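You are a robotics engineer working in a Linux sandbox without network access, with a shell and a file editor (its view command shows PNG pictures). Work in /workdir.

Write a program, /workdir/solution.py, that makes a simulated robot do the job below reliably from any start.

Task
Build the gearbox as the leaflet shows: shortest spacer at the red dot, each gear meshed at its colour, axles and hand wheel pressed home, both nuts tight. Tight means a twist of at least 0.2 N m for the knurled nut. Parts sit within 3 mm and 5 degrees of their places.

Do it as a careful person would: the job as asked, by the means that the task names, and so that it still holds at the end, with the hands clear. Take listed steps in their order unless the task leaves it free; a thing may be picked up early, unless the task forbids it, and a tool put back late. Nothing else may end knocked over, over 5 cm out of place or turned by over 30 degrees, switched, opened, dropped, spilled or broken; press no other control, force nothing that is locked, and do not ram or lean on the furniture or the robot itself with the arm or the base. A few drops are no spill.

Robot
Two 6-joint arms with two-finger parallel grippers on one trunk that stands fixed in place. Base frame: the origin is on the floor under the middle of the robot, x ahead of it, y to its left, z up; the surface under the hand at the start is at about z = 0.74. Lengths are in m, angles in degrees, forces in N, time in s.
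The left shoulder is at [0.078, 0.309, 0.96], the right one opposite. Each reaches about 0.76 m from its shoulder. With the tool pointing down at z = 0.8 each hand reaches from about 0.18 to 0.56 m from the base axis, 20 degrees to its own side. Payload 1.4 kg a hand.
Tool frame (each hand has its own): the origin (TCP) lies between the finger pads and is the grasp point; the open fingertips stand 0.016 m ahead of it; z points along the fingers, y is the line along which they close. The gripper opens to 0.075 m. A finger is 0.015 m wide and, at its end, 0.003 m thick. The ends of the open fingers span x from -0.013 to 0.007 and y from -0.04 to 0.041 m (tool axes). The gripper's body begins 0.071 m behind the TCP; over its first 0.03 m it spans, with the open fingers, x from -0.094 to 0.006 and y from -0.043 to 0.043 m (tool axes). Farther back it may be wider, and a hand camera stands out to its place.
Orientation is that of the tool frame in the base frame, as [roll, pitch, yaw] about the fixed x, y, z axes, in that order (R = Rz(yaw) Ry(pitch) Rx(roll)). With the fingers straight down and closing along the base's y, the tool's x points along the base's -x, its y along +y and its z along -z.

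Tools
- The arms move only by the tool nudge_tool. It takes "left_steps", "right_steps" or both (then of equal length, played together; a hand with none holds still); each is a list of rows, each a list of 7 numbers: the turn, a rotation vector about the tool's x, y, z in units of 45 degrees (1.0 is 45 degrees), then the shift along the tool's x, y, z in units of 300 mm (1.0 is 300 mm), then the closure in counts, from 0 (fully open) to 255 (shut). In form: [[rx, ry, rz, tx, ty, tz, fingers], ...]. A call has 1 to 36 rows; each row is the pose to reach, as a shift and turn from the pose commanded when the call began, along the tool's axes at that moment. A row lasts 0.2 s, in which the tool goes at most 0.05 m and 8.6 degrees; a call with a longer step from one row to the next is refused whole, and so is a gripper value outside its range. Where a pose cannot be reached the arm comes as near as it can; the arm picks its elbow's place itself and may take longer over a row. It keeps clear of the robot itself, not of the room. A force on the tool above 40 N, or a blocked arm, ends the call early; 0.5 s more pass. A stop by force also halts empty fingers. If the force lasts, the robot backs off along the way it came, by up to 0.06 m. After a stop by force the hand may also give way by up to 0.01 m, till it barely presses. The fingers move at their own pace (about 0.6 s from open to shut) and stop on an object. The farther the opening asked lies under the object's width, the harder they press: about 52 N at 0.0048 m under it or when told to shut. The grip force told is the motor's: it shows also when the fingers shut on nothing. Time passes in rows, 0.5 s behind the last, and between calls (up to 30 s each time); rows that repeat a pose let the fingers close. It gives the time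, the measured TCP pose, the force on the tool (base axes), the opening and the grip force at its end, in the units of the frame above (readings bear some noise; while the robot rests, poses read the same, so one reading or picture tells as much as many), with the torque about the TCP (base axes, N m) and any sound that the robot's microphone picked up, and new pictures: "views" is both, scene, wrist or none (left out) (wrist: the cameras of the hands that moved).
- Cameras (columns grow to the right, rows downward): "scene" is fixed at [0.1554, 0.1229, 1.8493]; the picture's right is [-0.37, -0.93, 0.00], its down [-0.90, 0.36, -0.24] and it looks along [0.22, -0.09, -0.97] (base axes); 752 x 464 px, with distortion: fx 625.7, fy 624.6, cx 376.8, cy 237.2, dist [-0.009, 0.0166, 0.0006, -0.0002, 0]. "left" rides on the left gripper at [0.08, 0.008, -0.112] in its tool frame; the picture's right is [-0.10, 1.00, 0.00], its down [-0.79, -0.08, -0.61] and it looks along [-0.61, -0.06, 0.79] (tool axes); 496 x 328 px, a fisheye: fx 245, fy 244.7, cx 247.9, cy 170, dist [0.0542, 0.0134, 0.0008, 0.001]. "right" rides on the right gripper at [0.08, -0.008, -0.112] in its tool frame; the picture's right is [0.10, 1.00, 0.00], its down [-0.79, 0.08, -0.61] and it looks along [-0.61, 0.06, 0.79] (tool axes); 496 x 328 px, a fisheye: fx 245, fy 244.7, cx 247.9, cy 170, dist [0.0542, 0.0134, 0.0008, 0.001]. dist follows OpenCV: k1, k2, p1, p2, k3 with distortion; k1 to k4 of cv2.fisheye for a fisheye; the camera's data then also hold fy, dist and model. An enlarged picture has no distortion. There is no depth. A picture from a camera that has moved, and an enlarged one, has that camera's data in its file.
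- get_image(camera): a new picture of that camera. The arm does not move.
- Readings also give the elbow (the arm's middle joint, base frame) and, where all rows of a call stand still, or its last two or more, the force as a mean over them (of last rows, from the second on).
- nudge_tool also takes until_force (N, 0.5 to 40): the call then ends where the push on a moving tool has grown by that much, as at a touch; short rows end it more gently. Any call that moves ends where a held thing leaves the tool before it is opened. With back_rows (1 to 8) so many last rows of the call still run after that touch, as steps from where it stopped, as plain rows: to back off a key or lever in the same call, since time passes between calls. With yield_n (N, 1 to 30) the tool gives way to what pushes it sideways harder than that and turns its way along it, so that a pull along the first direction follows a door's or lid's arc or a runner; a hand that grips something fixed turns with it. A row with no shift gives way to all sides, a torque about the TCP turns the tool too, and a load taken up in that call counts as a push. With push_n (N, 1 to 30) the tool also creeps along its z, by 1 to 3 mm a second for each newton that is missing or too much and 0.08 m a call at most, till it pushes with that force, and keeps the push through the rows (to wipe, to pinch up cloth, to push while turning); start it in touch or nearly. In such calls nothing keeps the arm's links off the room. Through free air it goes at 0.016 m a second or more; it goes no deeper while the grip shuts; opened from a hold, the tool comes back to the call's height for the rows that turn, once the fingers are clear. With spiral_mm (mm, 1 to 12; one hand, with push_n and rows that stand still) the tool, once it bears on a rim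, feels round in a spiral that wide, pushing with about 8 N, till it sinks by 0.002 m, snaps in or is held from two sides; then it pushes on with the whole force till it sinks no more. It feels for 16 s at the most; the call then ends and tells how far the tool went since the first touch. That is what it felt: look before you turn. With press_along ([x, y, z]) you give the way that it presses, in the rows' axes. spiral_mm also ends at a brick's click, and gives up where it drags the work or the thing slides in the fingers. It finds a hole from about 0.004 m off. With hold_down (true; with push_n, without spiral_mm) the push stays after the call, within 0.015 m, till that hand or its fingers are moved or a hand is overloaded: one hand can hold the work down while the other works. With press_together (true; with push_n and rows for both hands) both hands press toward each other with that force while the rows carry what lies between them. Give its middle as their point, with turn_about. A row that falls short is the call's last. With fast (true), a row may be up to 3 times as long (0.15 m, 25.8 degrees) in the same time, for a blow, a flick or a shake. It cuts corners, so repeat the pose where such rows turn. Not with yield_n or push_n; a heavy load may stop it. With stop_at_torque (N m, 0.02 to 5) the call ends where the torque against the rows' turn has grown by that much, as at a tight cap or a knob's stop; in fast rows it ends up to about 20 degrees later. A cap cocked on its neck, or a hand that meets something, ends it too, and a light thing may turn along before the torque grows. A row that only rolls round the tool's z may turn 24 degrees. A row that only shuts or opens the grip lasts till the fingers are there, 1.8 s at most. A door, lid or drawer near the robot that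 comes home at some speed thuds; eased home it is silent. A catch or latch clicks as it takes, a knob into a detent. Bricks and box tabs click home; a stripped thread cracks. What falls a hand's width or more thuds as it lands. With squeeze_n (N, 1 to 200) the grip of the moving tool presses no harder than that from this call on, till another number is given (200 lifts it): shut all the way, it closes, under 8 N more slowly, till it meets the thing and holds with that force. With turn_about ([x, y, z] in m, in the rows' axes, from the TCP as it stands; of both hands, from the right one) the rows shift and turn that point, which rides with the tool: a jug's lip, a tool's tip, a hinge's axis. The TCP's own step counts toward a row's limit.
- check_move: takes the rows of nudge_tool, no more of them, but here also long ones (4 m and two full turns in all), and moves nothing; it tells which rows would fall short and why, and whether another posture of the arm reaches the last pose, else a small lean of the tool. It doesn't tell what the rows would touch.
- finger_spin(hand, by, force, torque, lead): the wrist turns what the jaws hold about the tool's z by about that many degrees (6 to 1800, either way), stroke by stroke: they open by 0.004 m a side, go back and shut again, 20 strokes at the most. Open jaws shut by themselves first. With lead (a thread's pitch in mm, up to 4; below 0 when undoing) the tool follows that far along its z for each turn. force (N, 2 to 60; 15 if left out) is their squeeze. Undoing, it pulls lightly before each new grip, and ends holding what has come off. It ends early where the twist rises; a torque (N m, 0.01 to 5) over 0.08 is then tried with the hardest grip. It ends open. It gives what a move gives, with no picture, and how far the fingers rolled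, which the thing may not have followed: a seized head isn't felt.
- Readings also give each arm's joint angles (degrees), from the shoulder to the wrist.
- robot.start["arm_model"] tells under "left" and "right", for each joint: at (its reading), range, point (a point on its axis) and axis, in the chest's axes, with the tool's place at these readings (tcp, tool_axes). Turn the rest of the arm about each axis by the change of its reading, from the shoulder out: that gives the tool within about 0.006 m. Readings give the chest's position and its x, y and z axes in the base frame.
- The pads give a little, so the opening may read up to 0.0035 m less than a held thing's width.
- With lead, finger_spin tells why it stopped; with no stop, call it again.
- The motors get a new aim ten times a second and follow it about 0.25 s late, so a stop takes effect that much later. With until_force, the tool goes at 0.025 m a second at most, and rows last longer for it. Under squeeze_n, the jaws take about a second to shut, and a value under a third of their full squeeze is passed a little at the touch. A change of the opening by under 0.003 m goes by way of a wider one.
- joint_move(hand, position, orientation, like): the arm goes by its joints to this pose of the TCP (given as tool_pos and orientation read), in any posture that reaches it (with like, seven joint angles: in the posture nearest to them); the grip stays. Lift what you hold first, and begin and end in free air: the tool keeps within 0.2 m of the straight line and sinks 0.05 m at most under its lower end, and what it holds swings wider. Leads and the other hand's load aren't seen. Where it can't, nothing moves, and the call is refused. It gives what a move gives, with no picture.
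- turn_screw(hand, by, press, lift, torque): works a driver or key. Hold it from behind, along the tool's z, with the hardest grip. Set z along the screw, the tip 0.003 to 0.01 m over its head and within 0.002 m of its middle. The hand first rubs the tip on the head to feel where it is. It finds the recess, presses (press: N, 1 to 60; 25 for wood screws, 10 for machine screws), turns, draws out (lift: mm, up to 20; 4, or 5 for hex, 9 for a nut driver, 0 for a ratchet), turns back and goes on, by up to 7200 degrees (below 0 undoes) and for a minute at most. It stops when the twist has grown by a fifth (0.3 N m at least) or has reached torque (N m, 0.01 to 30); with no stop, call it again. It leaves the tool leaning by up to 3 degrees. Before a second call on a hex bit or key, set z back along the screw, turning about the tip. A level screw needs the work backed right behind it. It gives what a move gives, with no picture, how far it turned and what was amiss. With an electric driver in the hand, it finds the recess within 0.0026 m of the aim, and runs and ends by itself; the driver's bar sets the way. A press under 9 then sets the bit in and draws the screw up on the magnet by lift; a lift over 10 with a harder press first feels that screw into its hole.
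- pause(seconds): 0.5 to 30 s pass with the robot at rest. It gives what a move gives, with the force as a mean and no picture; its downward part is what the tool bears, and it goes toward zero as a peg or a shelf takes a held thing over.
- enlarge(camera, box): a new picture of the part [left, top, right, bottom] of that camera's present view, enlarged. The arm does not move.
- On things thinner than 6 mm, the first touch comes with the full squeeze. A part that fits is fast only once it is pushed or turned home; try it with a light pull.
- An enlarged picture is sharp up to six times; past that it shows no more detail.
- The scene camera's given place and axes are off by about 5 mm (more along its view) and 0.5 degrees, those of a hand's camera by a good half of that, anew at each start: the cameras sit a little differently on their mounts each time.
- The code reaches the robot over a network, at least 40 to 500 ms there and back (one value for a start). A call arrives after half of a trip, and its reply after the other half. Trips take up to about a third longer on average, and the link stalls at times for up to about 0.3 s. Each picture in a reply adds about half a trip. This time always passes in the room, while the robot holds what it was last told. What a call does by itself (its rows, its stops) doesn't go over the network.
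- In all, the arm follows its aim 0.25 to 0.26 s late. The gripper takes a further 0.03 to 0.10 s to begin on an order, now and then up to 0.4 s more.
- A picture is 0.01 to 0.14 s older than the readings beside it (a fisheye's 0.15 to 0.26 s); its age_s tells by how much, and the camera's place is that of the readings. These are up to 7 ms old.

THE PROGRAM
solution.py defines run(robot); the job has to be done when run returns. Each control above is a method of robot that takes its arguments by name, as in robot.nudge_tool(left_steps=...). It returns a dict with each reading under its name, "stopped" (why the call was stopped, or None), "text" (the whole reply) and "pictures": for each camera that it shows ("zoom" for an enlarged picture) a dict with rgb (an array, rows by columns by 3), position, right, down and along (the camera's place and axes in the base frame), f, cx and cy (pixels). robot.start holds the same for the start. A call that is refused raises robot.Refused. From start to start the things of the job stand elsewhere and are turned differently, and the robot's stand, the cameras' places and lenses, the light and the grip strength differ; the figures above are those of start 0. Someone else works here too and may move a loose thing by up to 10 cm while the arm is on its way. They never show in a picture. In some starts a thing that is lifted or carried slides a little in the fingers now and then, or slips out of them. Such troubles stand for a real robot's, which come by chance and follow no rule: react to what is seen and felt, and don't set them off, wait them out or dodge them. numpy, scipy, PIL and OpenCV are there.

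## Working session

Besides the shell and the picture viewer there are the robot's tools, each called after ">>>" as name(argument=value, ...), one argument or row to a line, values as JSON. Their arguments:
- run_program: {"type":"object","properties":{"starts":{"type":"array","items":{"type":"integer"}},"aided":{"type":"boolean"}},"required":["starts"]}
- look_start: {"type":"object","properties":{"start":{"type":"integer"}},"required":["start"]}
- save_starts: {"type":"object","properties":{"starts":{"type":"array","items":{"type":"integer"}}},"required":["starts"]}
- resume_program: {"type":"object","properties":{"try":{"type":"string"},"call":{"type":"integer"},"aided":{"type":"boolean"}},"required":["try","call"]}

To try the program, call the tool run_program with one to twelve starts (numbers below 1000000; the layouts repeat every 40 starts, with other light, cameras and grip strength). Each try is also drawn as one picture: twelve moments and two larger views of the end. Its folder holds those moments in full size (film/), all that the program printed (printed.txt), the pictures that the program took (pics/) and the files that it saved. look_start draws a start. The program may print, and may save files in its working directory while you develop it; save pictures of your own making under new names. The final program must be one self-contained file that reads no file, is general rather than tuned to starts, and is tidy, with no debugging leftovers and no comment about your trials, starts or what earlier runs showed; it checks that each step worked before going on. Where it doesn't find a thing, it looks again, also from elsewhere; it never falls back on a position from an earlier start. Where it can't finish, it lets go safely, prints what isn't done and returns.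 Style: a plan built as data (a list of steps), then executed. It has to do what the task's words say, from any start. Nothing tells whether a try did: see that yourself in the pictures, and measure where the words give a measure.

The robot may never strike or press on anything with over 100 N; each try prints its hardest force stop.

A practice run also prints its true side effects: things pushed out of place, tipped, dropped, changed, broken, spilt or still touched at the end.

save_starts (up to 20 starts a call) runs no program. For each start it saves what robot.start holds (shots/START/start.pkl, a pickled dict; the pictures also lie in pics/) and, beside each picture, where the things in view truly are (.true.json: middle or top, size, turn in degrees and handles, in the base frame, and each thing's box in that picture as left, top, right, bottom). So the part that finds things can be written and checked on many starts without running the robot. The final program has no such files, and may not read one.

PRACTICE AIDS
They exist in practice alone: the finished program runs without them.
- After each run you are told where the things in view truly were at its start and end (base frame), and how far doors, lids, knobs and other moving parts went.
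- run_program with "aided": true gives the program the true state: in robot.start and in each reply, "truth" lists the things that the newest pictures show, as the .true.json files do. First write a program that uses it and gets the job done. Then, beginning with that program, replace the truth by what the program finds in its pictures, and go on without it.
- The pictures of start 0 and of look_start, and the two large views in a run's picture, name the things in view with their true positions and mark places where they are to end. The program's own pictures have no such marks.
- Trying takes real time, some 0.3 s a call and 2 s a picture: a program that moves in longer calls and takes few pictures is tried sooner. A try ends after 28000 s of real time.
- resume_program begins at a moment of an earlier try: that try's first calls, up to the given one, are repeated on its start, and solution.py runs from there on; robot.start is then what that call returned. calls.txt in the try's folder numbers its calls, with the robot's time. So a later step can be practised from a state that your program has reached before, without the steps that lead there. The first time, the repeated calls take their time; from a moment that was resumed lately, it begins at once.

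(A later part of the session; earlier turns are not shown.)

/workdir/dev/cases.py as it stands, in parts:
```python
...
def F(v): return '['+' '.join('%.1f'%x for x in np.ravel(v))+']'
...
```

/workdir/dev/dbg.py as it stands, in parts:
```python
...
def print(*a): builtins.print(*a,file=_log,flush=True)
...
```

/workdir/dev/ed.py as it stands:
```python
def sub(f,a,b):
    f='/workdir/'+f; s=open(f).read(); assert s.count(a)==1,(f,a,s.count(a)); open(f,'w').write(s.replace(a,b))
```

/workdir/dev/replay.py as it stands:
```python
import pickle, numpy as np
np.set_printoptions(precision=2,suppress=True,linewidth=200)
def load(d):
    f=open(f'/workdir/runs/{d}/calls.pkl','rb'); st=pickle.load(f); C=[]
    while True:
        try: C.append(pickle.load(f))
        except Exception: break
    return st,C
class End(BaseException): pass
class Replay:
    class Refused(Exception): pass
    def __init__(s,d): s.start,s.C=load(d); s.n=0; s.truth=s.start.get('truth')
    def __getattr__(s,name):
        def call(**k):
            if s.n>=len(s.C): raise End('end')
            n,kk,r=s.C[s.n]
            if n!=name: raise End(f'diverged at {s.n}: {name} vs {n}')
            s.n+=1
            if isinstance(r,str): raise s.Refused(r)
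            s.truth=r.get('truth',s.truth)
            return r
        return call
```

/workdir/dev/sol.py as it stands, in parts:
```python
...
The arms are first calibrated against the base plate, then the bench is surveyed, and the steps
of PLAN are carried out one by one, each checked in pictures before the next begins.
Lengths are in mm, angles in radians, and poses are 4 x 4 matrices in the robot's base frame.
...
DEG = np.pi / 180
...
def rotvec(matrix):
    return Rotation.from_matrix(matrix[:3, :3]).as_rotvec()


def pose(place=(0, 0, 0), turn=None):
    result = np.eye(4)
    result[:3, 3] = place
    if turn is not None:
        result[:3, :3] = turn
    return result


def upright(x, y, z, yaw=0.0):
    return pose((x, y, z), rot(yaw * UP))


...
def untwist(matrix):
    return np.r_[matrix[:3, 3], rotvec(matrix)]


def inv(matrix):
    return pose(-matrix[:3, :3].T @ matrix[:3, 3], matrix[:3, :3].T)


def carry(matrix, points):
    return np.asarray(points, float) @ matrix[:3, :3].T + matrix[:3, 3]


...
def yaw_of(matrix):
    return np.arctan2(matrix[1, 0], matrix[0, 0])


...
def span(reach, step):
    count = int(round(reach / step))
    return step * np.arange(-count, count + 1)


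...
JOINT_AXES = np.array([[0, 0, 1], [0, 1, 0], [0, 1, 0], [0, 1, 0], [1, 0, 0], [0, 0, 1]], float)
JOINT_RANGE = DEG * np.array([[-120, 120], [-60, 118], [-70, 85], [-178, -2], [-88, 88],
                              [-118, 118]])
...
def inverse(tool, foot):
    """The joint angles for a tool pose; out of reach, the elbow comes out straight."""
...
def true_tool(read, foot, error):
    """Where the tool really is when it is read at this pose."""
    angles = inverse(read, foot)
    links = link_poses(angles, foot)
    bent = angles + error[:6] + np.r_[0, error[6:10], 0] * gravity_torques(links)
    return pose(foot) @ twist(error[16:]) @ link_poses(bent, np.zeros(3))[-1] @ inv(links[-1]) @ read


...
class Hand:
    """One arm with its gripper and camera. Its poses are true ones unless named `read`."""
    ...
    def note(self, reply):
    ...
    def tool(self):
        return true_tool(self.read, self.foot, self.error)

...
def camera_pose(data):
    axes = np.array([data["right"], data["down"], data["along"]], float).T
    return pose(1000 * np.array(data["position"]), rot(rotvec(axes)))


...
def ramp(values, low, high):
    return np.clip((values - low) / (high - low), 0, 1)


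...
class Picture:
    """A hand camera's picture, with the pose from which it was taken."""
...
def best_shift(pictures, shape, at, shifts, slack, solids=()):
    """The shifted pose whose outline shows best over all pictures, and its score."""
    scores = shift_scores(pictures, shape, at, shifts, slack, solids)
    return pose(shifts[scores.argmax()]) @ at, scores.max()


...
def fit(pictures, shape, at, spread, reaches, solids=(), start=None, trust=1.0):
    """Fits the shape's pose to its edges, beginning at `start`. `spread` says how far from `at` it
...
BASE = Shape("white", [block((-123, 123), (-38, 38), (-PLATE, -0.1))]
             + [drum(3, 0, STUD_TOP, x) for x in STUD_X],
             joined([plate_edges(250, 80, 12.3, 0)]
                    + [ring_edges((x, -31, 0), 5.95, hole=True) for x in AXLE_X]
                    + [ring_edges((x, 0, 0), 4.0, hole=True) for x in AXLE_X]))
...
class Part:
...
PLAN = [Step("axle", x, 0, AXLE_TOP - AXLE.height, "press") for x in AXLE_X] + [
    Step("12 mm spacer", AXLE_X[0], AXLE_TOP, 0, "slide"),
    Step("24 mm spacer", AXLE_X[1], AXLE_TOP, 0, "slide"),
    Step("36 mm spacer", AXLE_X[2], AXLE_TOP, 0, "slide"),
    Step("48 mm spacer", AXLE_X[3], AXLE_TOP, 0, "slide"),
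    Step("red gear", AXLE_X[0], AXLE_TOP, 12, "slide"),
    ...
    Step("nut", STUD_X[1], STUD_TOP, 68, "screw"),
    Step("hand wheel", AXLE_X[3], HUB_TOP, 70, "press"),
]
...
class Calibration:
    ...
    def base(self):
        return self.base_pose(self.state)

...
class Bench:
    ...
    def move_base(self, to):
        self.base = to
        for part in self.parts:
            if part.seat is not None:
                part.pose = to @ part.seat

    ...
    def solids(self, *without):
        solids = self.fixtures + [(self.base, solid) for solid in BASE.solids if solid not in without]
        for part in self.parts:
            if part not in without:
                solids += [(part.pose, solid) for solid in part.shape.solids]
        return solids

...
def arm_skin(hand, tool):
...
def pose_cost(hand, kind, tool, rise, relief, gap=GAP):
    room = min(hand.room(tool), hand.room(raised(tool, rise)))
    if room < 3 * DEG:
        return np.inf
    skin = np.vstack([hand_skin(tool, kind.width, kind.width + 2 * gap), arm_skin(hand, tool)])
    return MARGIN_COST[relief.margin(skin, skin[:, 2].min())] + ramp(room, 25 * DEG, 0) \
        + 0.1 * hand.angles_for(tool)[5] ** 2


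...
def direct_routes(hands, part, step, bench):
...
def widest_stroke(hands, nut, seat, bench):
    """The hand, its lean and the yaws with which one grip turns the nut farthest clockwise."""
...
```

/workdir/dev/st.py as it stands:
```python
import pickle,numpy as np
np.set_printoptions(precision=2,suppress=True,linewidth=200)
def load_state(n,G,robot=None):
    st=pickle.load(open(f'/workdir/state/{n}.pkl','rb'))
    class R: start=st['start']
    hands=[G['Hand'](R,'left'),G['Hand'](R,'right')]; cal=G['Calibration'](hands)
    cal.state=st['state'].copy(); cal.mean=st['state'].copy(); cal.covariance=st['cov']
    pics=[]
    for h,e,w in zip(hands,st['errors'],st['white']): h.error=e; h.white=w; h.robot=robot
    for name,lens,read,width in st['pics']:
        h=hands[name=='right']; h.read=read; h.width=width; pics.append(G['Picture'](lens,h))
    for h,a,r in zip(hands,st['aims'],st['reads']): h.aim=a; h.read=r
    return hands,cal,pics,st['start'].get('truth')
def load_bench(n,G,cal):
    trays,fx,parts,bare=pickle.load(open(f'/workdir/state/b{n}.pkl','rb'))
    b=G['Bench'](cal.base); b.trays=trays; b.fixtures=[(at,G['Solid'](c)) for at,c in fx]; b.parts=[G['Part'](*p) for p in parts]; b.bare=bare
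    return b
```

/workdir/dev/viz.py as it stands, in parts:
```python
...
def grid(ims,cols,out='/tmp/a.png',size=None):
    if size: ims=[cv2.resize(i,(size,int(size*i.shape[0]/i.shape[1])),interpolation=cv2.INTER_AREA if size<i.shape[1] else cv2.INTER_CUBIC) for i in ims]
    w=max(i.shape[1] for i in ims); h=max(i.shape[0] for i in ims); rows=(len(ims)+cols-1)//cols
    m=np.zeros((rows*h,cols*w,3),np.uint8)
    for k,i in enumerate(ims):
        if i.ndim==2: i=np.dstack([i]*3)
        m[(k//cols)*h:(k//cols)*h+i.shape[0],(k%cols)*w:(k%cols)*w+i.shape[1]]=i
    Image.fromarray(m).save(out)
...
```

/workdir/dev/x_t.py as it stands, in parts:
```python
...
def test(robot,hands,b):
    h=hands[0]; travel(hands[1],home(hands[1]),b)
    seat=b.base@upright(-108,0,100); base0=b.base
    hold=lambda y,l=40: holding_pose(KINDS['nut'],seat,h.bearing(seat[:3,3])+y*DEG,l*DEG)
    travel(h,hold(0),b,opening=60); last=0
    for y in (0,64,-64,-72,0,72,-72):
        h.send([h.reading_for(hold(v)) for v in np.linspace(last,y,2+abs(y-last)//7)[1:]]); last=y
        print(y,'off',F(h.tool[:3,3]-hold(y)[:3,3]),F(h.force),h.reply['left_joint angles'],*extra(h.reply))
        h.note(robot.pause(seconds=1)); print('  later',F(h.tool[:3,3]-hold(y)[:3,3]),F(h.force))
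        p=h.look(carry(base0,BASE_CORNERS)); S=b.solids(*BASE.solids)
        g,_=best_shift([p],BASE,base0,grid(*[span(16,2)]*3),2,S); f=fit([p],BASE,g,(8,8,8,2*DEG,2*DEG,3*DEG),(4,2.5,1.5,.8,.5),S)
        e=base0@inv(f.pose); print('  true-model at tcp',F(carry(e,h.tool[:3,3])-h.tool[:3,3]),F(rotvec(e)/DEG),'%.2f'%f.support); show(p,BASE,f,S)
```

>>> resume_program(
  try="019_start0",
  call=427,
)

```text
start 0: the program ran to its end; ended at 701 s after 24 calls; force stops 0; side effects: none; picture: runs/025_start0/film.png
truly, at the start (base frame, m): gearbox base middle [0.424, 0.061, 0.792], turned 174.0 degrees; shortest spacer middle [0.383, 0.295, 0.75], turned 178.0 degrees; red gearbox gear middle [0.346, -0.237, 0.755], turned -90.0 degrees; short spacer middle [0.314, 0.5, 0.752], turned 44.0 degrees; blue gearbox gear middle [0.377, -0.406, 0.751], turned 102.0 degrees; long spacer middle [0.41, 0.215, 0.762], turned -141.0 degrees; green gearbox gear middle [0.346, -0.157, 0.755], turned -90.0 degrees; longest spacer middle [0.454, 0.383, 0.768], turned 7.0 degrees; orange gearbox gear middle [0.421, -0.232, 0.761], turned -90.0 degrees; gearbox pillar middle [0.62, -0.204, 0.771], turned 31.0 degrees; gearbox pillar middle [0.565, -0.028, 0.771], turned -160.0 degrees; gearbox bridge middle [0.329, 0.322, 0.759], turned -92.0 degrees; steel axle middle [0.487, 0.396, 0.788], turned -92.0 degrees; steel axle middle [0.485, 0.342, 0.788], turned -92.0 degrees; steel axle middle [0.483, 0.287, 0.788], turned -92.0 degrees; steel axle middle [0.481, 0.232, 0.788], turned -92.0 degrees
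truly, at the end (base frame, m): gearbox base middle [0.424, 0.061, 0.792], turned 174.0 degrees; red gearbox gear middle [0.485, 0.055, 0.785], turned -102.0 degrees; short spacer middle [0.443, 0.059, 0.774], turned 74.0 degrees; blue gearbox gear middle [0.443, 0.058, 0.797], turned 125.0 degrees; long spacer middle [0.404, 0.064, 0.78], turned 110.0 degrees; green gearbox gear middle [0.404, 0.064, 0.809], turned -39.0 degrees; longest spacer middle [0.363, 0.068, 0.786], turned -63.0 degrees; orange gearbox gear middle [0.364, 0.069, 0.827], turned -46.0 degrees; gearbox pillar middle [0.317, 0.073, 0.793], turned 11.0 degrees; gearbox pillar middle [0.542, 0.059, 0.793], turned -151.0 degrees; gearbox bridge middle [0.329, 0.322, 0.759], turned -92.0 degrees; steel axle middle [0.444, 0.058, 0.79], turned -132.0 degrees; steel axle middle [0.404, 0.064, 0.79], turned -132.0 degrees; steel axle middle [0.484, 0.055, 0.791], turned -112.0 degrees; knurled nut middle [0.462, -0.152, 0.75], turned 46.0 degrees; knurled nut middle [0.511, -0.137, 0.75], turned -179.0 degrees
```

```bash
cd /workdir; cat runs/025_start0/log.txt
```

```text
0 off [0.5 0.3 0.9] [-0.1 -0.2 1.4] [26.8, 36.6, 0.0, 85.3, 21.0, 88.4, 0.8]
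  later [0.4 0.3 0.8] [-0.2 0.0 1.1]
  true-model at tcp [-1.2 -0.5 0.5] [0.2 -0.7 -0.1] 0.86
64 off [0.1 -0.4 0.5] [-3.7 3.1 -0.4] [34.8, 56.7, 0.0, 46.2, 64.9, 125.8, 67.4]
  later [0.1 -0.4 0.5] [-3.2 2.5 -0.3]
  true-model at tcp [-0.4 1.9 0.6] [0.1 0.1 0.2] 0.90
-64 off [2.0 0.3 3.2] [-0.4 -0.9 0.8] [18.8, 58.0, 0.0, 43.4, 67.0, 50.9, -66.4]
  later [0.9 0.8 1.5] [0.3 -0.3 1.3]
  true-model at tcp [-2.2 -1.2 0.4] [0.2 -0.2 -0.1] 0.87
-72 off [-2.6 1.7 -3.0] [0.1 -0.3 0.2] [18.6, 71.5, 0.0, 17.8, 86.9, 49.4, -76.2]
  later [-1.7 1.5 -2.1] [2.3 -0.9 -1.2]
  true-model at tcp [4.7 -3.5 12.4] [-0.7 -2.7 -0.2] 0.75
0 off [-4.0 0.6 -5.7] [-0.7 0.5 -3.2] [26.9, 36.7, 0.0, 86.2, 20.7, 88.3, 1.1]
  later [-2.0 -0.1 -2.9] [-0.1 0.4 -1.5]
  true-model at tcp [-0.4 1.5 -0.4] [0.2 -0.4 0.1] 0.84
72 off [-3.7 1.9 -4.1] [5.1 -2.8 -0.9] [35.1, 68.2, 0.0, 24.5, 82.9, 127.5, 77.7]
  later [-2.8 1.4 -4.0] [4.1 -3.1 -0.1]
  true-model at tcp [-3.9 3.8 -0.4] [-0.2 -0.5 -0.0] 0.81
-72 off [-4.1 1.4 -7.1] [2.3 -2.3 -1.4] [18.7, 71.7, 0.0, 18.3, 86.7, 49.4, -76.1]
  later [-1.5 0.5 -2.2] [2.4 -1.1 -0.9]
  true-model at tcp [16.7 20.3 4.6] [0.2 -1.7 1.4] 0.28
```

```bash
cd /workdir && cat > /tmp/q.py <<'E'
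import sys,glob; sys.path.insert(0,'/workdir/dev')
import viz,numpy as np
from PIL import Image
d='/workdir/runs/025_start0/'; print(sorted(glob.glob(d+'film/*'))); print(open(d+'calls.txt').read()[-520:].replace('\n',';'))
viz.grid([np.array(Image.open(d+f'v{i:03d}.jpg')) for i in (2,3,5,6)]+[np.array(Image.open(f).convert('RGB').crop((100,0,500,400))) for f in sorted(glob.glob(d+'film/*'))[-4:]],4,size=380)
E
python3 /tmp/q.py
```

```text
['/workdir/runs/025_start0/film/00_652s.png', '/workdir/runs/025_start0/film/01_652s.png', '/workdir/runs/025_start0/film/02_652s.png', '/workdir/runs/025_start0/film/03_688s.png', '/workdir/runs/025_start0/film/04_688s.png', '/workdir/runs/025_start0/film/05_688s.png', '/workdir/runs/025_start0/film/06_688s.png', '/workdir/runs/025_start0/film/07_688s.png', '/workdir/runs/025_start0/film/08_688s.png', '/workdir/runs/025_start0/film/09_701s.png', '/workdir/runs/025_start0/film/10_701s.png', '/workdir/runs/025_start0/film/11_701s.png']
rge;427 652.3 s enlarge;428 660.4 s nudge_tool;429 661.6 s nudge_tool;430 669.4 s nudge_tool;431 670.2 s nudge_tool;432 671.7 s pause;433 671.8 s enlarge;434 674.6 s nudge_tool;435 676.2 s pause;436 676.2 s enlarge;437 680.8 s nudge_tool;438 682.4 s pause;439 682.5 s enlarge;440 683.6 s nudge_tool;441 685.2 s pause;442 685.2 s enlarge;443 688.2 s nudge_tool;444 689.8 s pause;445 689.9 s enlarge;446 692.8 s nudge_tool;447 694.4 s pause;448 694.5 s enlarge;449 699.5 s nudge_tool;450 701.1 s pause;451 701.1 s enlarge;
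```

View /tmp/a.png

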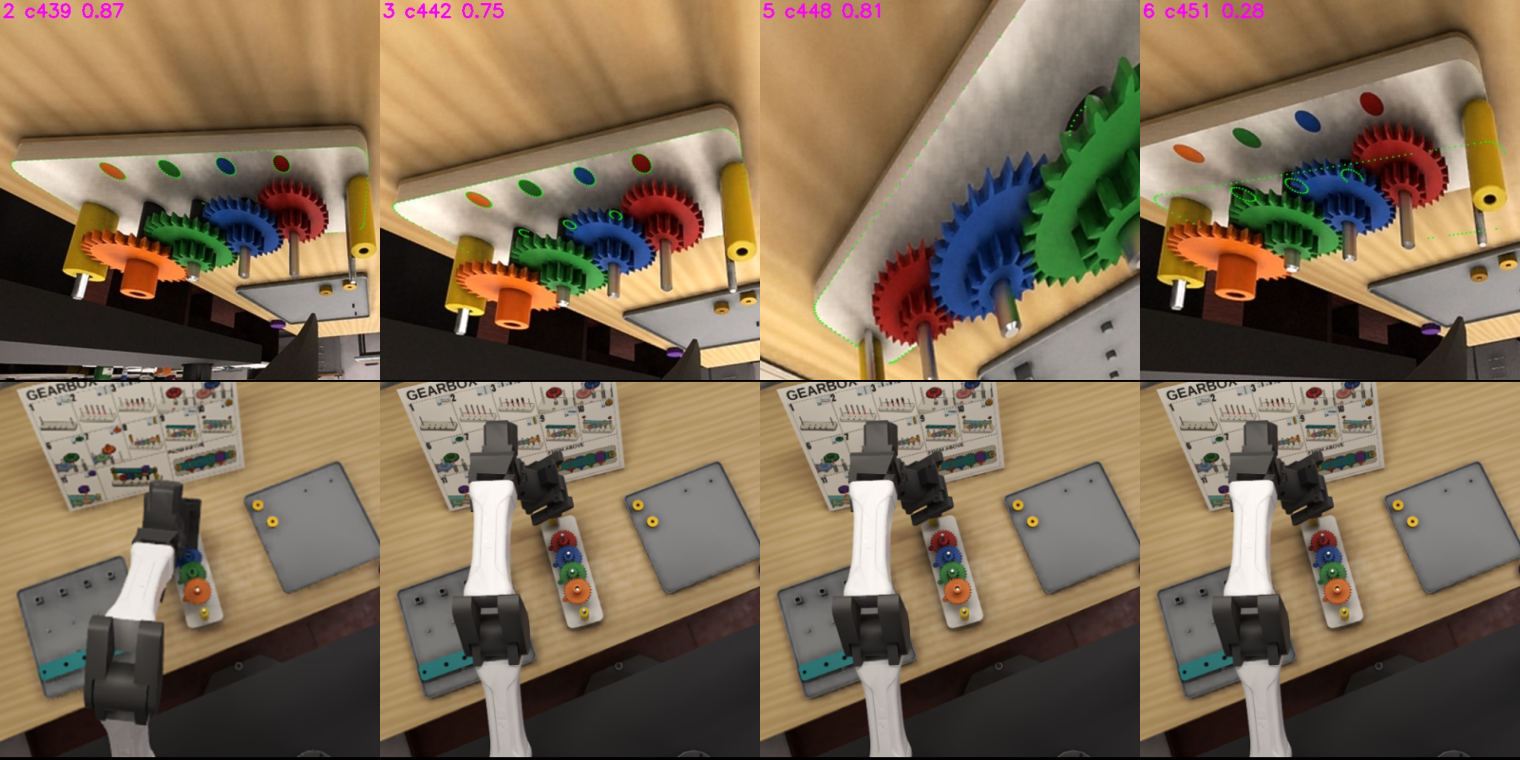

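```bash
cd /workdir && cat > /tmp/q.py <<'E'
import sys,pickle; sys.path.insert(0,'/workdir/dev')
from replay import load
from sol import *
import sol, st as S
from cases import F
stt,C=load('025_start0'); o=427
hands,cal,pics,truth=S.load_state(0,vars(sol)); h=hands[0]; b=S.load_bench(0,vars(sol),cal)
H,b.base,P,n=pickle.load(open('/workdir/runs/019_start0/ck14.pkl','rb')); b.parts=[Part(n,at) for n,at,_,_ in P]
base0=b.base; SO=b.solids(*BASE.solids); print('leaflet',b.fixtures[0][0][:3,3],yaw_of(b.fixtures[0][0])/DEG)
for c in (439,442,448,451):
    lens=C[c-1-o][2]['pictures']['zoom']; h.note(C[c-2-o][2]); r0=h.read; h.read=camera_pose(lens)@inv(h.read_mount); p=Picture(lens,h)
    print(c,F(untwist(inv(r0)@h.read)*(1,1,1,57,57,57)),F(inverse(h.read,h.foot)/DEG),C[c-2-o][2]['left_joint angles'])
    sk=arm_skin(h,h.tool); L=carry(inv(b.fixtures[0][0]),sk); print('  leaflet gap',(0.4*L[:,2]-L[:,0]).min(), L[(0.4*L[:,2]-L[:,0]).argmin()])
    for d in (0,-2.5):
        e=h.error.copy(); e[2]+=d*DEG; g=h.tool@inv(true_tool(h.read,h.foot,e))@base0
        g,_=best_shift([p],BASE,g,grid(*[span(6,2)]*3),2,SO); f=fit([p],BASE,g,(8,8,8,2*DEG,2*DEG,3*DEG),(4,2.5,1.5,.8,.5),SO)
        e=base0@inv(f.pose); print('  ',d,F(carry(e,h.tool[:3,3])-h.tool[:3,3]),F(rotvec(e)/DEG),'%.2f'%f.support)
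E
python3 /tmp/q.py
```

```text
leaflet [635.   57.5 740. ] -8.0
439 [-0.3 -0.1 0.1 0.0 -0.0 -0.1] [-18.8 58.0 -46.3 -23.0 -39.2 -66.3] [18.8, 58.0, 0.0, 43.7, 67.0, 50.9, -66.4]
  leaflet gap 119.46056375509698 [ -2.68  76.07 291.94]
   0 [-2.2 -1.2 0.4] [0.2 -0.2 -0.1] 0.87
   -2.5 [-2.2 -1.6 0.3] [0.4 -0.2 -0.1] 0.87
442 [-0.3 -0.2 -0.2 0.0 -0.1 -0.0] [-18.6 72.0 -73.4 -2.7 -40.6 -76.2] [18.6, 71.5, 0.0, 17.6, 86.7, 49.5, -76.2]
  leaflet gap 105.55844268169577 [  5.    77.38 276.4 ]
   0 [4.7 -3.3 12.4] [-0.8 -2.7 -0.2] 0.74
   -2.5 [4.7 -3.4 12.5] [-0.8 -2.7 -0.2] 0.75
448 [-0.3 0.5 -0.1 -0.0 0.0 0.0] [-35.1 67.9 -65.1 -7.5 37.6 77.7] [35.1, 68.0, 0.0, 24.7, 82.5, 127.5, 77.7]
  leaflet gap 154.55819918690514 [-44.28 -94.09 275.71]
   0 [-3.9 3.8 -0.4] [-0.2 -0.5 -0.0] 0.81
   -2.5 [5.4 -3.6 11.8] [-2.3 -1.8 2.3] 0.23
451 [-0.2 0.0 -0.1 0.0 -0.0 -0.1] [-18.7 71.5 -72.3 -3.6 -40.6 -76.1] [18.7, 71.3, 0.0, 18.2, 86.1, 49.4, -76.1]
  leaflet gap 105.33283289374651 [  5.26  76.33 276.49]
   0 [-1.7 5.7 8.6] [0.6 -1.0 0.6] 0.24
   -2.5 [4.4 -18.3 4.8] [-0.2 -2.4 -1.8] 0.42
```

```bash
cd /workdir && cat >> /tmp/q.py <<'E'
for d in (-4,-5.5,-7,-8.5,-10,2,4):
        e=h.error.copy(); e[2]+=d*DEG; g=h.tool@inv(true_tool(h.read,h.foot,e))@base0
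        g,_=best_shift([p],BASE,g,grid(*[span(12,2)]*3),2,SO); f=fit([p],BASE,g,(18,18,18,4*DEG,4*DEG,5*DEG),(9,6,4,2.5,1.5,.8,.5),SO)
        e=base0@inv(f.pose); print('  ',d,F(carry(e,h.tool[:3,3])-h.tool[:3,3]),F(rotvec(e)/DEG),'%.2f'%f.support)
print(h.error[16:19],h.error[19:]/DEG)
E
python3 /tmp/q.py | tail -8
```

```text
   -4 [12.2 -5.3 24.7] [-2.1 -4.9 -0.3] 0.66
   -5.5 [12.3 -4.5 25.0] [-2.4 -4.9 -0.2] 0.66
   -7 [12.3 -4.4 25.0] [-2.4 -4.9 -0.2] 0.66
   -8.5 [12.2 -5.2 24.8] [-2.1 -5.0 -0.2] 0.65
   -10 [12.1 -5.6 24.8] [-1.9 -5.0 -0.2] 0.64
   2 [12.1 24.5 8.4] [-2.3 -2.6 3.9] 0.28
   4 [-9.4 -11.4 -32.8] [6.4 2.0 0.6] 0.23
[-8.13 -1.25 -2.5 ] [ 0.03 -1.17 -0.01]
```

```bash
cd /workdir
python3 - <<'E'
import sys; sys.path.insert(0,'dev')
from ed import sub
sub('src/20_arm.py','[-60, 118], [-70, 85]','[-60, 118], [-48, 85]')
sub('src/70_room.py','ramp(room, 25 * DEG, 0)','ramp(room, 15 * DEG, 0)')
sub('src/45_parts.py','HUB_TOP, 70, "press"','HUB_TOP, 72, "press"')
E
python3 dev/build.py; cat > dev/t_plan.py <<'E'
import sys,time; sys.path.insert(0,'/workdir/dev')
from sol import *
import sol, st as S
for n in map(int,sys.argv[1:]):
    hands,cal,pics,truth=S.load_state(n,vars(sol)); b=S.load_bench(n,vars(sol),cal); t=time.time()
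    out=[f'{n}: base {b.base[:2,3].round()} {yaw_of(b.base)/DEG:.0f} ']
    for p in b.parts:
        if p.name=='bridge' and np.sin(yaw_of(p.pose))>0: p.pose=p.pose@upright(0,0,0,np.pi)
    for step in PLAN:
        ps=[p for p in b.parts if p.name==step.part and p.seat is None]
        r=min((r for p in ps for r in direct_routes(hands,p,step,b)),key=lambda r:r.cost,default=None)
        nm=step.part[:2]
        if r is None or r.cost==np.inf: p=ps[0]; out.append(f'{nm}:NONE{p.pose[:2,3].round()}')
        else: p=r.part; out.append(f'{nm}:{r.hand.name[0]}{r.lean/DEG:.0f}/{r.cost:.0f}'+(f'd{r.drop}' if r.drop else '')+(str(p.pose[:2,3].round()) if r.cost>4.5 else ''))
        p.seat=upright(step.x,0,step.level); b.move_base(b.base)
        if step.action=='screw':
            h,l,y=widest_stroke(hands,p,p.pose,b); out.append(f'({h.name[0]}{l/DEG:.0f},{np.ptp(y)/DEG:.0f})')
    print(' '.join(out),'%.0fs'%(time.time()-t))
E
(python3 dev/t_plan.py 0 1 2 3 4 > /tmp/o1 & python3 dev/t_plan.py 5 6 7 9 10 > /tmp/o2; wait; cat /tmp/o1 /tmp/o2)
```

```text
0: base [424.  60.] 173  ax:l20/0 ax:l20/0 ax:l20/0 ax:l20/0 12:l20/3 24:l0/3 36:l0/3 48:l0/3 re:r40/2 bl:r20/1 gr:r15/1 or:r0/1 pi:r35/2 pi:r35/2 br:l10/1 nu:r35/2 (l40,128) nu:r0/1 (l15,160) ha:r0/0 31s
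1: base [414.  43.] 118  ax:l20/0 ax:l20/0 ax:l20/0 ax:l20/0 12:l20/3 24:l0/3 36:l0/3 48:l0/3 re:r0/1 bl:r0/1 gr:l0/1 or:r20/2 pi:r0/1 pi:r35/4 br:l0/1 nu:r0/0 (r15,160) nu:l20/1 (l15,160) ha:r20/1 32s
2: base [408.  47.] 118  ax:l20/0 ax:l20/0 ax:l20/0 ax:l20/0 12:l40/7[434. 311.] 24:l5/3 36:l0/3 48:l0/3 re:r0/1 bl:r0/1 gr:r0/1 or:r20/2 pi:r10/1 pi:l30/2 br:l10/1 nu:r0/0 (r15,160) nu:r25/1 (l15,160) ha:r20/1 31s
3: base [538.  48.] -91  ax:l20/0 ax:l25/0 ax:l25/0 ax:l30/0 12:l20/3 24:l25/4 36:l30/4 48:l35/4 re:l50/2 bl:r45/2 gr:l30/1 or:r30/2 pi:l20/2 pi:r35/2 br:l40/3 nu:l50/2 (l30,160) nu:r45/2 (r50,144) ha:r30/1 21s
4: base [487. 111.] -87  ax:l20/0 ax:l20/0 ax:l20/0 ax:l20/0 12:l15/3 24:l10/3 36:l15/3 48:l20/3 re:l40/2 bl:r45/2 gr:l25/1 or:r30/2 pi:l0/1 pi:r30/2 br:l5/1 nu:r50/3 (l15,160) nu:r25/2 (l40,144) ha:r30/1 30s
5: base [523. 150.] -2  ax:l20/0 ax:l20/0 ax:l25/0 ax:l25/0 12:l15/6[520. 342.] 24:l0/3 36:l20/3 48:l25/4 re:l40/2 bl:r55/2 gr:l25/1 or:l55/3 pi:r35/2 pi:NONE[ 710. -279.] br:l10/1 nu:r35/2 (l15,160) nu:l50/9[600. -52.] (l50,112) ha:l30/1 23s
6: base [468. 165.] 88  ax:l20/0 ax:l20/0 ax:l25/0 ax:l30/0 12:l5/3 24:l25/4 36:l0/3 48:l0/3 re:r40/2 bl:r50/2 gr:l20/1 or:l45/3 pi:r30/2 pi:l55/3 br:l5/1 nu:l35/2 (l15,160) nu:l45/2 (l15,160) ha:l50/2 24s
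7: base [421. 107.] 20  ax:l20/0 ax:l20/0 ax:l20/0 ax:l20/0 12:l0/6d8[484. 356.] 24:l0/3 36:l0/3 48:l0/3 re:r15/1 bl:r25/1 gr:l0/0 or:l35/2 pi:l0/1 pi:l30/2 br:l0/1 nu:r0/0 (l15,160) nu:NONE[727. -92.] (l15,160) ha:l40/2 29s
9: base [503. 103.] -87  ax:l20/0 ax:l20/0 ax:l20/0 ax:l20/0 12:l20/4 24:l20/3 36:l15/3 48:l20/3 re:l40/2 bl:r50/2 gr:l15/1 or:r35/2 pi:l20/2 pi:r35/2 br:l10/1 nu:l35/2 (l15,160) nu:r30/1 (l50,136) ha:l25/1 27s
10: base [369.  56.] -55  ax:l20/0 ax:l20/0 ax:l20/0 ax:l20/0 12:l20/3 24:l0/3 36:l0/3 48:l0/3 re:r20/1 bl:r15/1 gr:r0/0 or:r0/1 pi:r25/2 pi:r40/3 br:l0/1 nu:r20/1 (l15,160) nu:r25/2 (l15,160) ha:r0/0 32s
```

```bash
cd /workdir && cat > /tmp/q.py <<'E'
import json,glob,numpy as np,pickle,sys
for n in range(20):
    T={}
    for f in glob.glob(f'shots/{n}/pics/*.true.json'):
        j=json.load(open(f)); j=j if isinstance(j,list) else j.get('things',j)
        for t in j: T[(t['name'],tuple(t.get('centre') or t.get('top')))]=t
    o=[]
    for (nm,c),t in T.items():
        c=1000*np.array(c); d=min(np.hypot(c[0]-60,c[1]-s*300) for s in (-1,1))
        if nm=='gearbox base': o.insert(0,f"base {c[:2].round()} {t['yaw']}")
        elif d>590 or d<215 or (('axle' in nm or 'bridge' in nm) and t['foot_top_z'][0]<0.743) or t.get('tilt',0)>5: o.append(f"{nm} {c[:2].round()} d{d:.0f} t{t.get('tilt')}")
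    print(n,len(T),'; '.join(o))
for n in (0,1,2,3,4,5,6,7,9,10):
    trays,fx,parts,bare=pickle.load(open(f'state/b{n}.pkl','rb'))
    print(n,'trays',[t[:2,3].round().tolist() for t in trays],'leaf',fx[0][0][:2,3].round(),[(p[0],p[1][:2,3].round().tolist(),round(d)) for p in parts for d in [min(np.hypot(p[1][0,3]-60,p[1][1,3]-s*300) for s in (-1,1))] if d>590])
E
python3 /tmp/q.py
```

```text
0 16 base [424.  61.] 174.0
1 16 base [428.  36.] 117.0
2 16 base [400.  42.] 117.0
3 16 base [543.  43.] -91.0
4 16 base [488. 106.] -87.0
5 16 base [522. 154.] -2.0; gearbox pillar [ 708. -274.] d649 t0
6 16 base [467. 167.] 89.0
7 16 base [424. 113.] 21.0
8 16 base [394.  88.] 157.0
9 16 base [504. 106.] -87.0
10 16 base [372.  56.] -55.0; gearbox pillar [ 664. -255.] d606 t0
11 16 base [484.  79.] 12.0; gearbox pillar [601. -61.] d591 t0
12 16 base [379. -30.] 40.0
13 16 base [423. 133.] 167.0; gearbox pillar [ 658. -286.] d598 t0
14 16 base [536.  56.] -15.0
15 16 base [488.  78.] -5.0
16 16 base [446.  -5.] -18.0
17 16 base [482.   6.] -98.0
18 16 base [410.  46.] -81.0
19 16 base [395.  43.] -170.0; gearbox pillar [ 676. -225.] d621 t0
0 trays [[405.0, 319.0], [423.0, -239.0]] leaf [635.  58.] []
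1 trays [[345.0, 330.0], [357.0, -232.0]] leaf [565. -22.] []
2 trays [[423.0, 342.0], [433.0, -233.0]] leaf [638. 122.] []
3 trays [[500.0, 369.0], [483.0, -249.0]] leaf [708.  85.] [('nut', [646.0, -72.0], 629)]
4 trays [[446.0, 413.0], [487.0, -203.0]] leaf [678. 142.] []
5 trays [[509.0, 372.0], [523.0, -191.0]] leaf [698.  85.] [('nut', [600.0, -52.0], 594), ('pillar', [710.0, -279.0], 650)]
6 trays [[510.0, 439.0], [524.0, -146.0]] leaf [715. 208.] []
7 trays [[473.0, 390.0], [466.0, -141.0]] leaf [650. 202.] [('nut', [727.0, -92.0], 699)]
9 trays [[471.0, 380.0], [481.0, -199.0]] leaf [660.  25.] []
10 trays [[390.0, 343.0], [411.0, -225.0]] leaf [612. 155.] [('pillar', [662.0, -255.0], 604)]
```

```bash
cd /workdir && cat dev/t_stock.py; cat dev/viz.py; cat dev/mkstate.py
```

```text
import sys,pickle,time; sys.path.insert(0,'/workdir/dev')
from sol import *
import viz
from st import load_state
NM={'12 mm spacer':'shortest spacer','24 mm spacer':'short spacer','36 mm spacer':'long spacer','48 mm spacer':'longest spacer','axle':'steel axle','pillar':'gearbox pillar','bridge':'gearbox bridge'}
ims=[]
for n in map(int,sys.argv[2:]):
    hands,cal,pics,truth=load_state(n,globals()); t=time.time()
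    b=Bench(cal.base); b.take_stock(pics); err=[]
    for p in b.parts:
        c=[1000*np.array(t['centre'][:2]) for t in truth if t['name']==NM.get(p.name,p.name.replace('gear','gearbox gear'))]
        if c: err.append((p.pose[:2,3],min(c,key=lambda q:norm(q-p.pose[:2,3])),p.name))
    A=np.array([e[0] for e in err]); B=np.array([e[1] for e in err]); a=(A-A.mean(0))@(1,1j); c=(B-B.mean(0))@(1,1j); r=(c*a.conj()).sum(); e=np.abs(a*r/abs(r)-c)
    print(n,round(time.time()-t),'err',e.mean().round(1),e.max().round(1),err[e.argmax()][2],' '.join(f'{100*s:.0f}' for s in b.scores),np.mean([carry(inv(b.trays[0]),p.pose[:3,3]) for p in b.parts if p.name=='axle'],0)[:2],flush=True)
    m=cv2.resize(bench_map(pics,747).clip(0,255).astype(np.uint8),None,fx=2,fy=2)
    for at,s in b.solids():
        q=(carry(at,s.corners)[:,:2]-(MAP_X[0],MAP_Y[0]))/MAP_STEP*2+.5
        cv2.polylines(m,[cv2.convexHull(np.round(q[:,::-1]).astype(np.int32))],True,(255,255,255),1)
    ims.append(m[::-1,::-1])
    pickle.dump((b.trays,[(at,s.corners) for at,s in b.fixtures],[(p.name,p.pose) for p in b.parts],b.bare),open(f'/workdir/state/b{n}.pkl','wb'))
viz.grid(ims,2,sys.argv[1],size=800)
import numpy as np, cv2
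from PIL import Image
def grid(ims,cols,out='/tmp/a.png',size=None):
    if size: ims=[cv2.resize(i,(size,int(size*i.shape[0]/i.shape[1])),interpolation=cv2.INTER_AREA if size<i.shape[1] else cv2.INTER_CUBIC) for i in ims]
    w=max(i.shape[1] for i in ims); h=max(i.shape[0] for i in ims); rows=(len(ims)+cols-1)//cols
    m=np.zeros((rows*h,cols*w,3),np.uint8)
    for k,i in enumerate(ims):
        if i.ndim==2: i=np.dstack([i]*3)
        m[(k//cols)*h:(k//cols)*h+i.shape[0],(k%cols)*w:(k%cols)*w+i.shape[1]]=i
    Image.fromarray(m).save(out)
def overlay(G,p,items,crop=None,scale=2,gain=1.0):
    im=cv2.resize(np.clip(p.lens['rgb']*float(gain),0,255).astype(np.uint8),None,fx=scale,fy=scale,interpolation=cv2.INTER_CUBIC); allp=[]
    for it in items:
        shape,at=it[:2]; sol=it[2] if len(it)>2 else ()
        e,px,n=G['edges_in_view'](p,shape,at,sol)
        for q,o in zip(px,e.outline):
            q=(q+.5)*scale-.5; allp.append(q)
            cv2.circle(im,(int(q[0]*16),int(q[1]*16)),14,(0,255,0) if o else (255,255,0),-1,cv2.LINE_AA,4)
    if crop and allp:
        a=np.array(allp); c=(a.min(0)+a.max(0))/2; h=np.ptp(a,axis=0).max()/2+crop
        im=cv2.getRectSubPix(im,(int(2*h),int(2*h)),(float(c[0]),float(c[1])))
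    return im
import sys,pickle,time; sys.path.insert(0,'/workdir/dev')
from sol import *
import sol
from replay import *
exec(open('/workdir/dev/x_survey.py').read())
import os; os.makedirs('/workdir/state',exist_ok=True)
for d in sys.argv[1:]:
    t=time.time(); r=Replay(d); hands,cal,pics=run(r)
    st=dict(start=r.start,errors=[h.error for h in hands],white=[h.white for h in hands],state=cal.state,cov=cal.covariance,
            pics=[(p.hand.name,p.lens,p.read,p.width) for p in pics],aims=[h.aim for h in hands],reads=[h.read for h in hands])
    pickle.dump(st,open(f'/workdir/state/{d.split("start")[1]}.pkl','wb')); print(d,time.time()-t)
```

```bash
cd /workdir && cp state/b0.pkl /tmp/b0.pkl; (python3 dev/t_stock.py /tmp/a.png 7 5 3 6 > /tmp/o1 & python3 dev/t_stock.py /tmp/b.png 0 1 2 4 9 10 > /tmp/o2; wait; cat /tmp/o1 /tmp/o2)
```

```text
7 16 err 1.4 5.4 axle 76 91 -0 91 84 -58 74 -0 95 90 -3 76 -9 95 -6 62 -0 80 -4 98 95 94 88 -43 43 38 36 34 -0 [78.49 -6.22]
5 14 err 1.0 1.9 pillar 78 76 -0 91 67 -55 57 -0 80 69 -0 65 -11 84 -0 82 -4 67 -7 98 98 95 95 -46 43 42 41 39 -0 [81.45 -2.99]
3 16 err 0.8 1.5 36 mm spacer 82 96 -0 90 85 -55 64 -0 94 81 -0 74 -10 68 -0 95 -0 73 -11 97 97 92 89 -55 45 45 42 41 -0 [81.25 -5.02]
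6 17 err 0.8 1.3 axle 76 93 -0 93 69 -55 64 -0 91 67 -0 68 -6 94 -4 91 -0 76 -12 94 91 91 88 -46 41 39 38 38 -0 [80.96 -4.25]
0 16 err 0.9 1.6 axle 77 55 -0 81 76 -54 66 -0 80 66 -9 59 -5 86 -0 54 -2 60 -12 88 91 87 85 -48 40 38 37 35 -0 [80.47 -4.27]
1 15 err 1.6 8.3 bridge 78 44 -0 82 79 -50 52 -0 80 70 -6 65 -7 92 -0 88 -2 61 -12 99 98 98 93 -45 47 43 41 37 -0 [84.71 -5.92]
2 16 err 0.9 2.7 blue gear 78 93 -0 83 77 -54 67 -0 82 59 -0 71 -6 91 -3 56 -3 75 -8 87 89 83 79 -40 38 36 36 35 -0 [83.64 -3.54]
4 17 err 0.9 2.0 orange gear 73 85 -0 67 61 -52 65 -0 94 58 -0 54 -7 88 -0 90 -0 59 -6 97 96 96 93 -42 41 40 40 39 -0 [81.29 -4.27]
9 17 err 1.0 1.9 blue gear 77 81 -0 88 86 -57 75 -0 76 76 -0 69 -10 77 -0 89 -3 76 -7 97 97 96 92 -37 41 41 40 39 -0 [81.75 -4.5 ]
10 17 err 0.8 1.8 axle 76 66 -0 90 85 -58 60 -0 90 82 -0 79 -5 94 -0 59 -0 69 -11 97 96 92 90 -40 43 39 37 37 -0 [83.01 -6.24]
```

View /tmp/a.png

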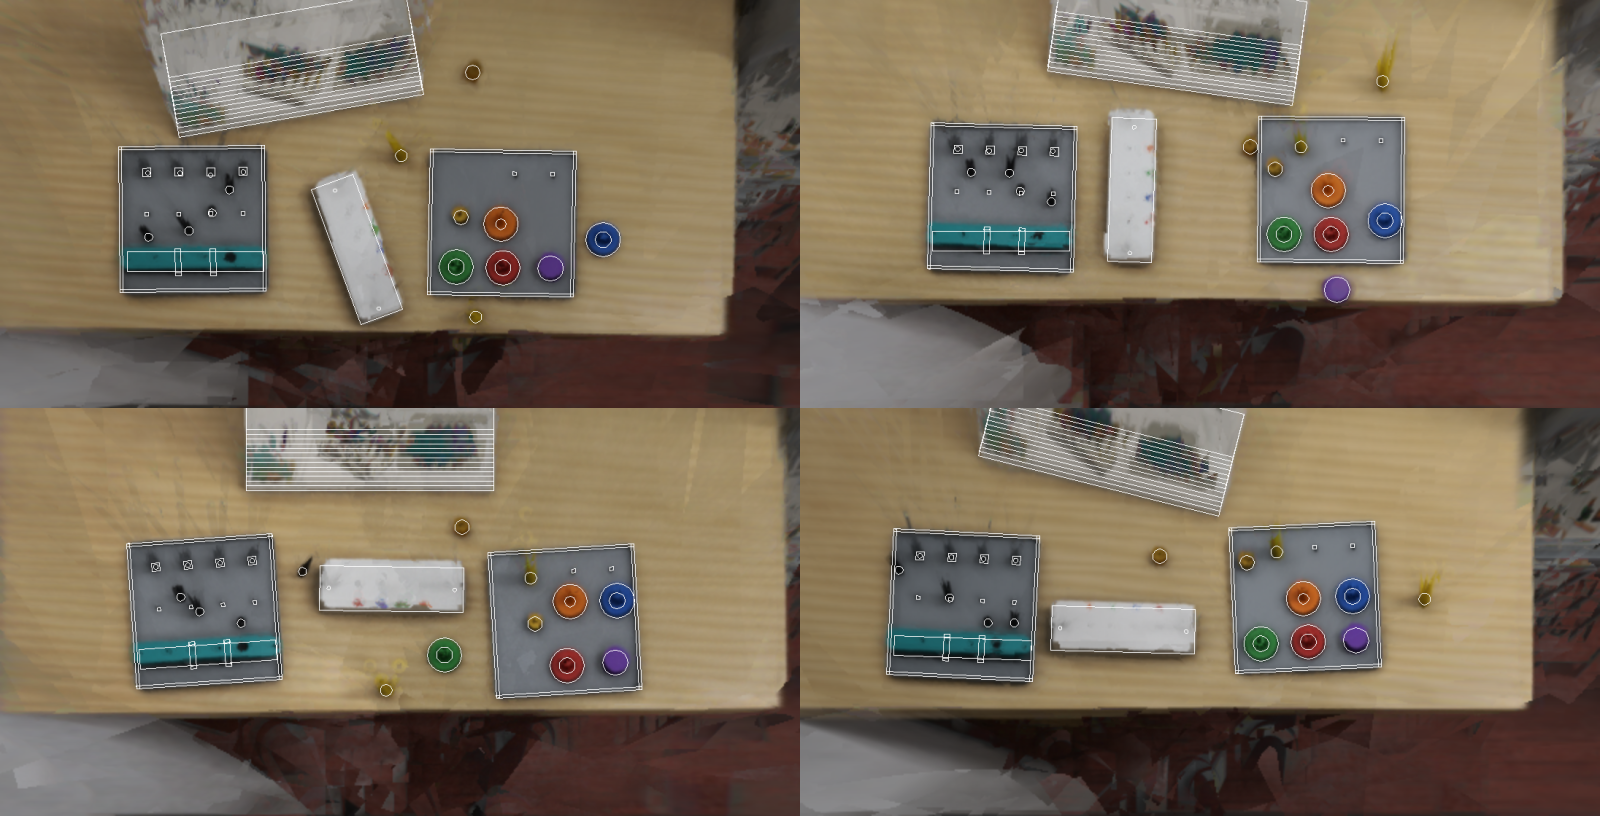

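```bash
cd /workdir && cp /tmp/b0.pkl state/b0.pkl; cat > /tmp/q.py <<'E'
import json,glob,numpy as np,collections
c=collections.Counter()
for n in range(20):
    for f in glob.glob(f'shots/{n}/pics/*scene*.true.json'):
        j=json.load(open(f)); j=j if isinstance(j,list) else j.get('things',j)
        for t in j:
            c[(t['foot_top_z'][0],t['tilt'])]+=1
            if 'bridge' in t['name']: print(n,t['yaw'],end='; ')
print(c)
E
python3 /tmp/q.py; cat runs/019_start0/log.txt | grep -E 'RESULT|see_seated' | cut -c1-100
```

```text
0 -92.0; 1 -89.0; 2 -95.0; 3 -87.0; 4 -87.0; 5 -91.0; 6 -93.0; 7 -88.0; 8 -89.0; 9 -90.0; 10 -90.0; 11 -98.0; 12 -93.0; 13 -92.0; 14 -88.0; 15 -88.0; 16 -91.0; 17 -90.0; 18 -88.0; 19 -94.0; Counter({(0.744, 0): 229, (0.74, 0): 71, (0.756, 0): 20})
   v5 see_seated axle 0.99 [0.1 -0.1 -0.4] [-0.2 0.2 -0.0]
 RESULT -0.4 T[484, 55, 747, 835, 0, -112.0]
   v12 see_seated axle 0.93 [0.1 -0.0 -1.5] [-0.1 -0.0 0.0]
 RESULT -1.5 T[444, 59, 746, 834, 0, -132.0]
   v19 see_seated axle 0.94 [0.2 -0.1 0.0] [0.1 0.2 -0.0]
 RESULT 0.0 T[404, 63, 746, 834, 0, -132.0]
   v26 see_seated axle 0.94 [0.1 -0.0 -1.1] [-0.0 0.1 -0.0]
 RESULT -1.1 T[364, 68, 746, 834, 0, -133.0]
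   v34 see_seated 12 mm spacer 0.75 [0.1 0.7 0.2] [-0.3 0.2 0.0]
 RESULT 0.2 T[484, 55, 762, 774, 0, 168.0]
   v41 see_seated 24 mm spacer 0.72 [-0.5 0.5 0.3] [-0.1 -0.0 0.0]
 RESULT 0.3 T[444, 59, 762, 786, 0, 74.0]
   v48 see_seated 36 mm spacer 0.83 [-0.2 -0.6 0.4] [0.0 -0.0 -0.0]
 RESULT 0.4 T[404, 63, 762, 798, 0, 109.0]
   v55 see_seated 48 mm spacer 0.93 [0.1 -0.0 -1.1] [0.1 -0.0 -0.0]
 RESULT -1.1 T[364, 68, 762, 810, 0, -63.0]
   v62 see_seated red gear 0.91 [0.5 0.8 -0.5] [-0.1 -0.0 -26.3]
 RESULT -0.5 T[485, 55, 774, 796, 0, -103.0]
   v69 see_seated blue gear 0.96 [0.1 0.4 -0.1] [-0.1 -0.2 -0.3]
 RESULT -0.1 T[444, 59, 786, 808, 0, 124.0]
   v76 see_seated green gear 0.93 [0.6 0.6 0.5] [-0.5 0.2 -26.2]
 RESULT 0.5 T[404, 64, 798, 820, 1, -38.0]
   v84 see_seated orange gear 0.64 [-0.2 0.9 0.2] [0.0 -0.1 12.7]
 RESULT 0.2 T[364, 69, 810, 844, 0, -46.0]
   v97 see_seated pillar 0.78 [0.2 0.6 -0.0] [0.1 0.0 0.0]
 RESULT -0.0 T[532, 50, 762, 824, 0, -150.0]
   v107 see_seated pillar 0.90 [0.6 0.2 -0.3] [0.1 -0.3 -0.0]
 RESULT -0.3 T[317, 73, 762, 824, 0, 8.0]
   v113 see_seated bridge 0.28 [0.0 0.0 -5.0] [0.0 0.3 0.0]
 RESULT inf T[502, 159, 740, 813, 16, -138.0]
```

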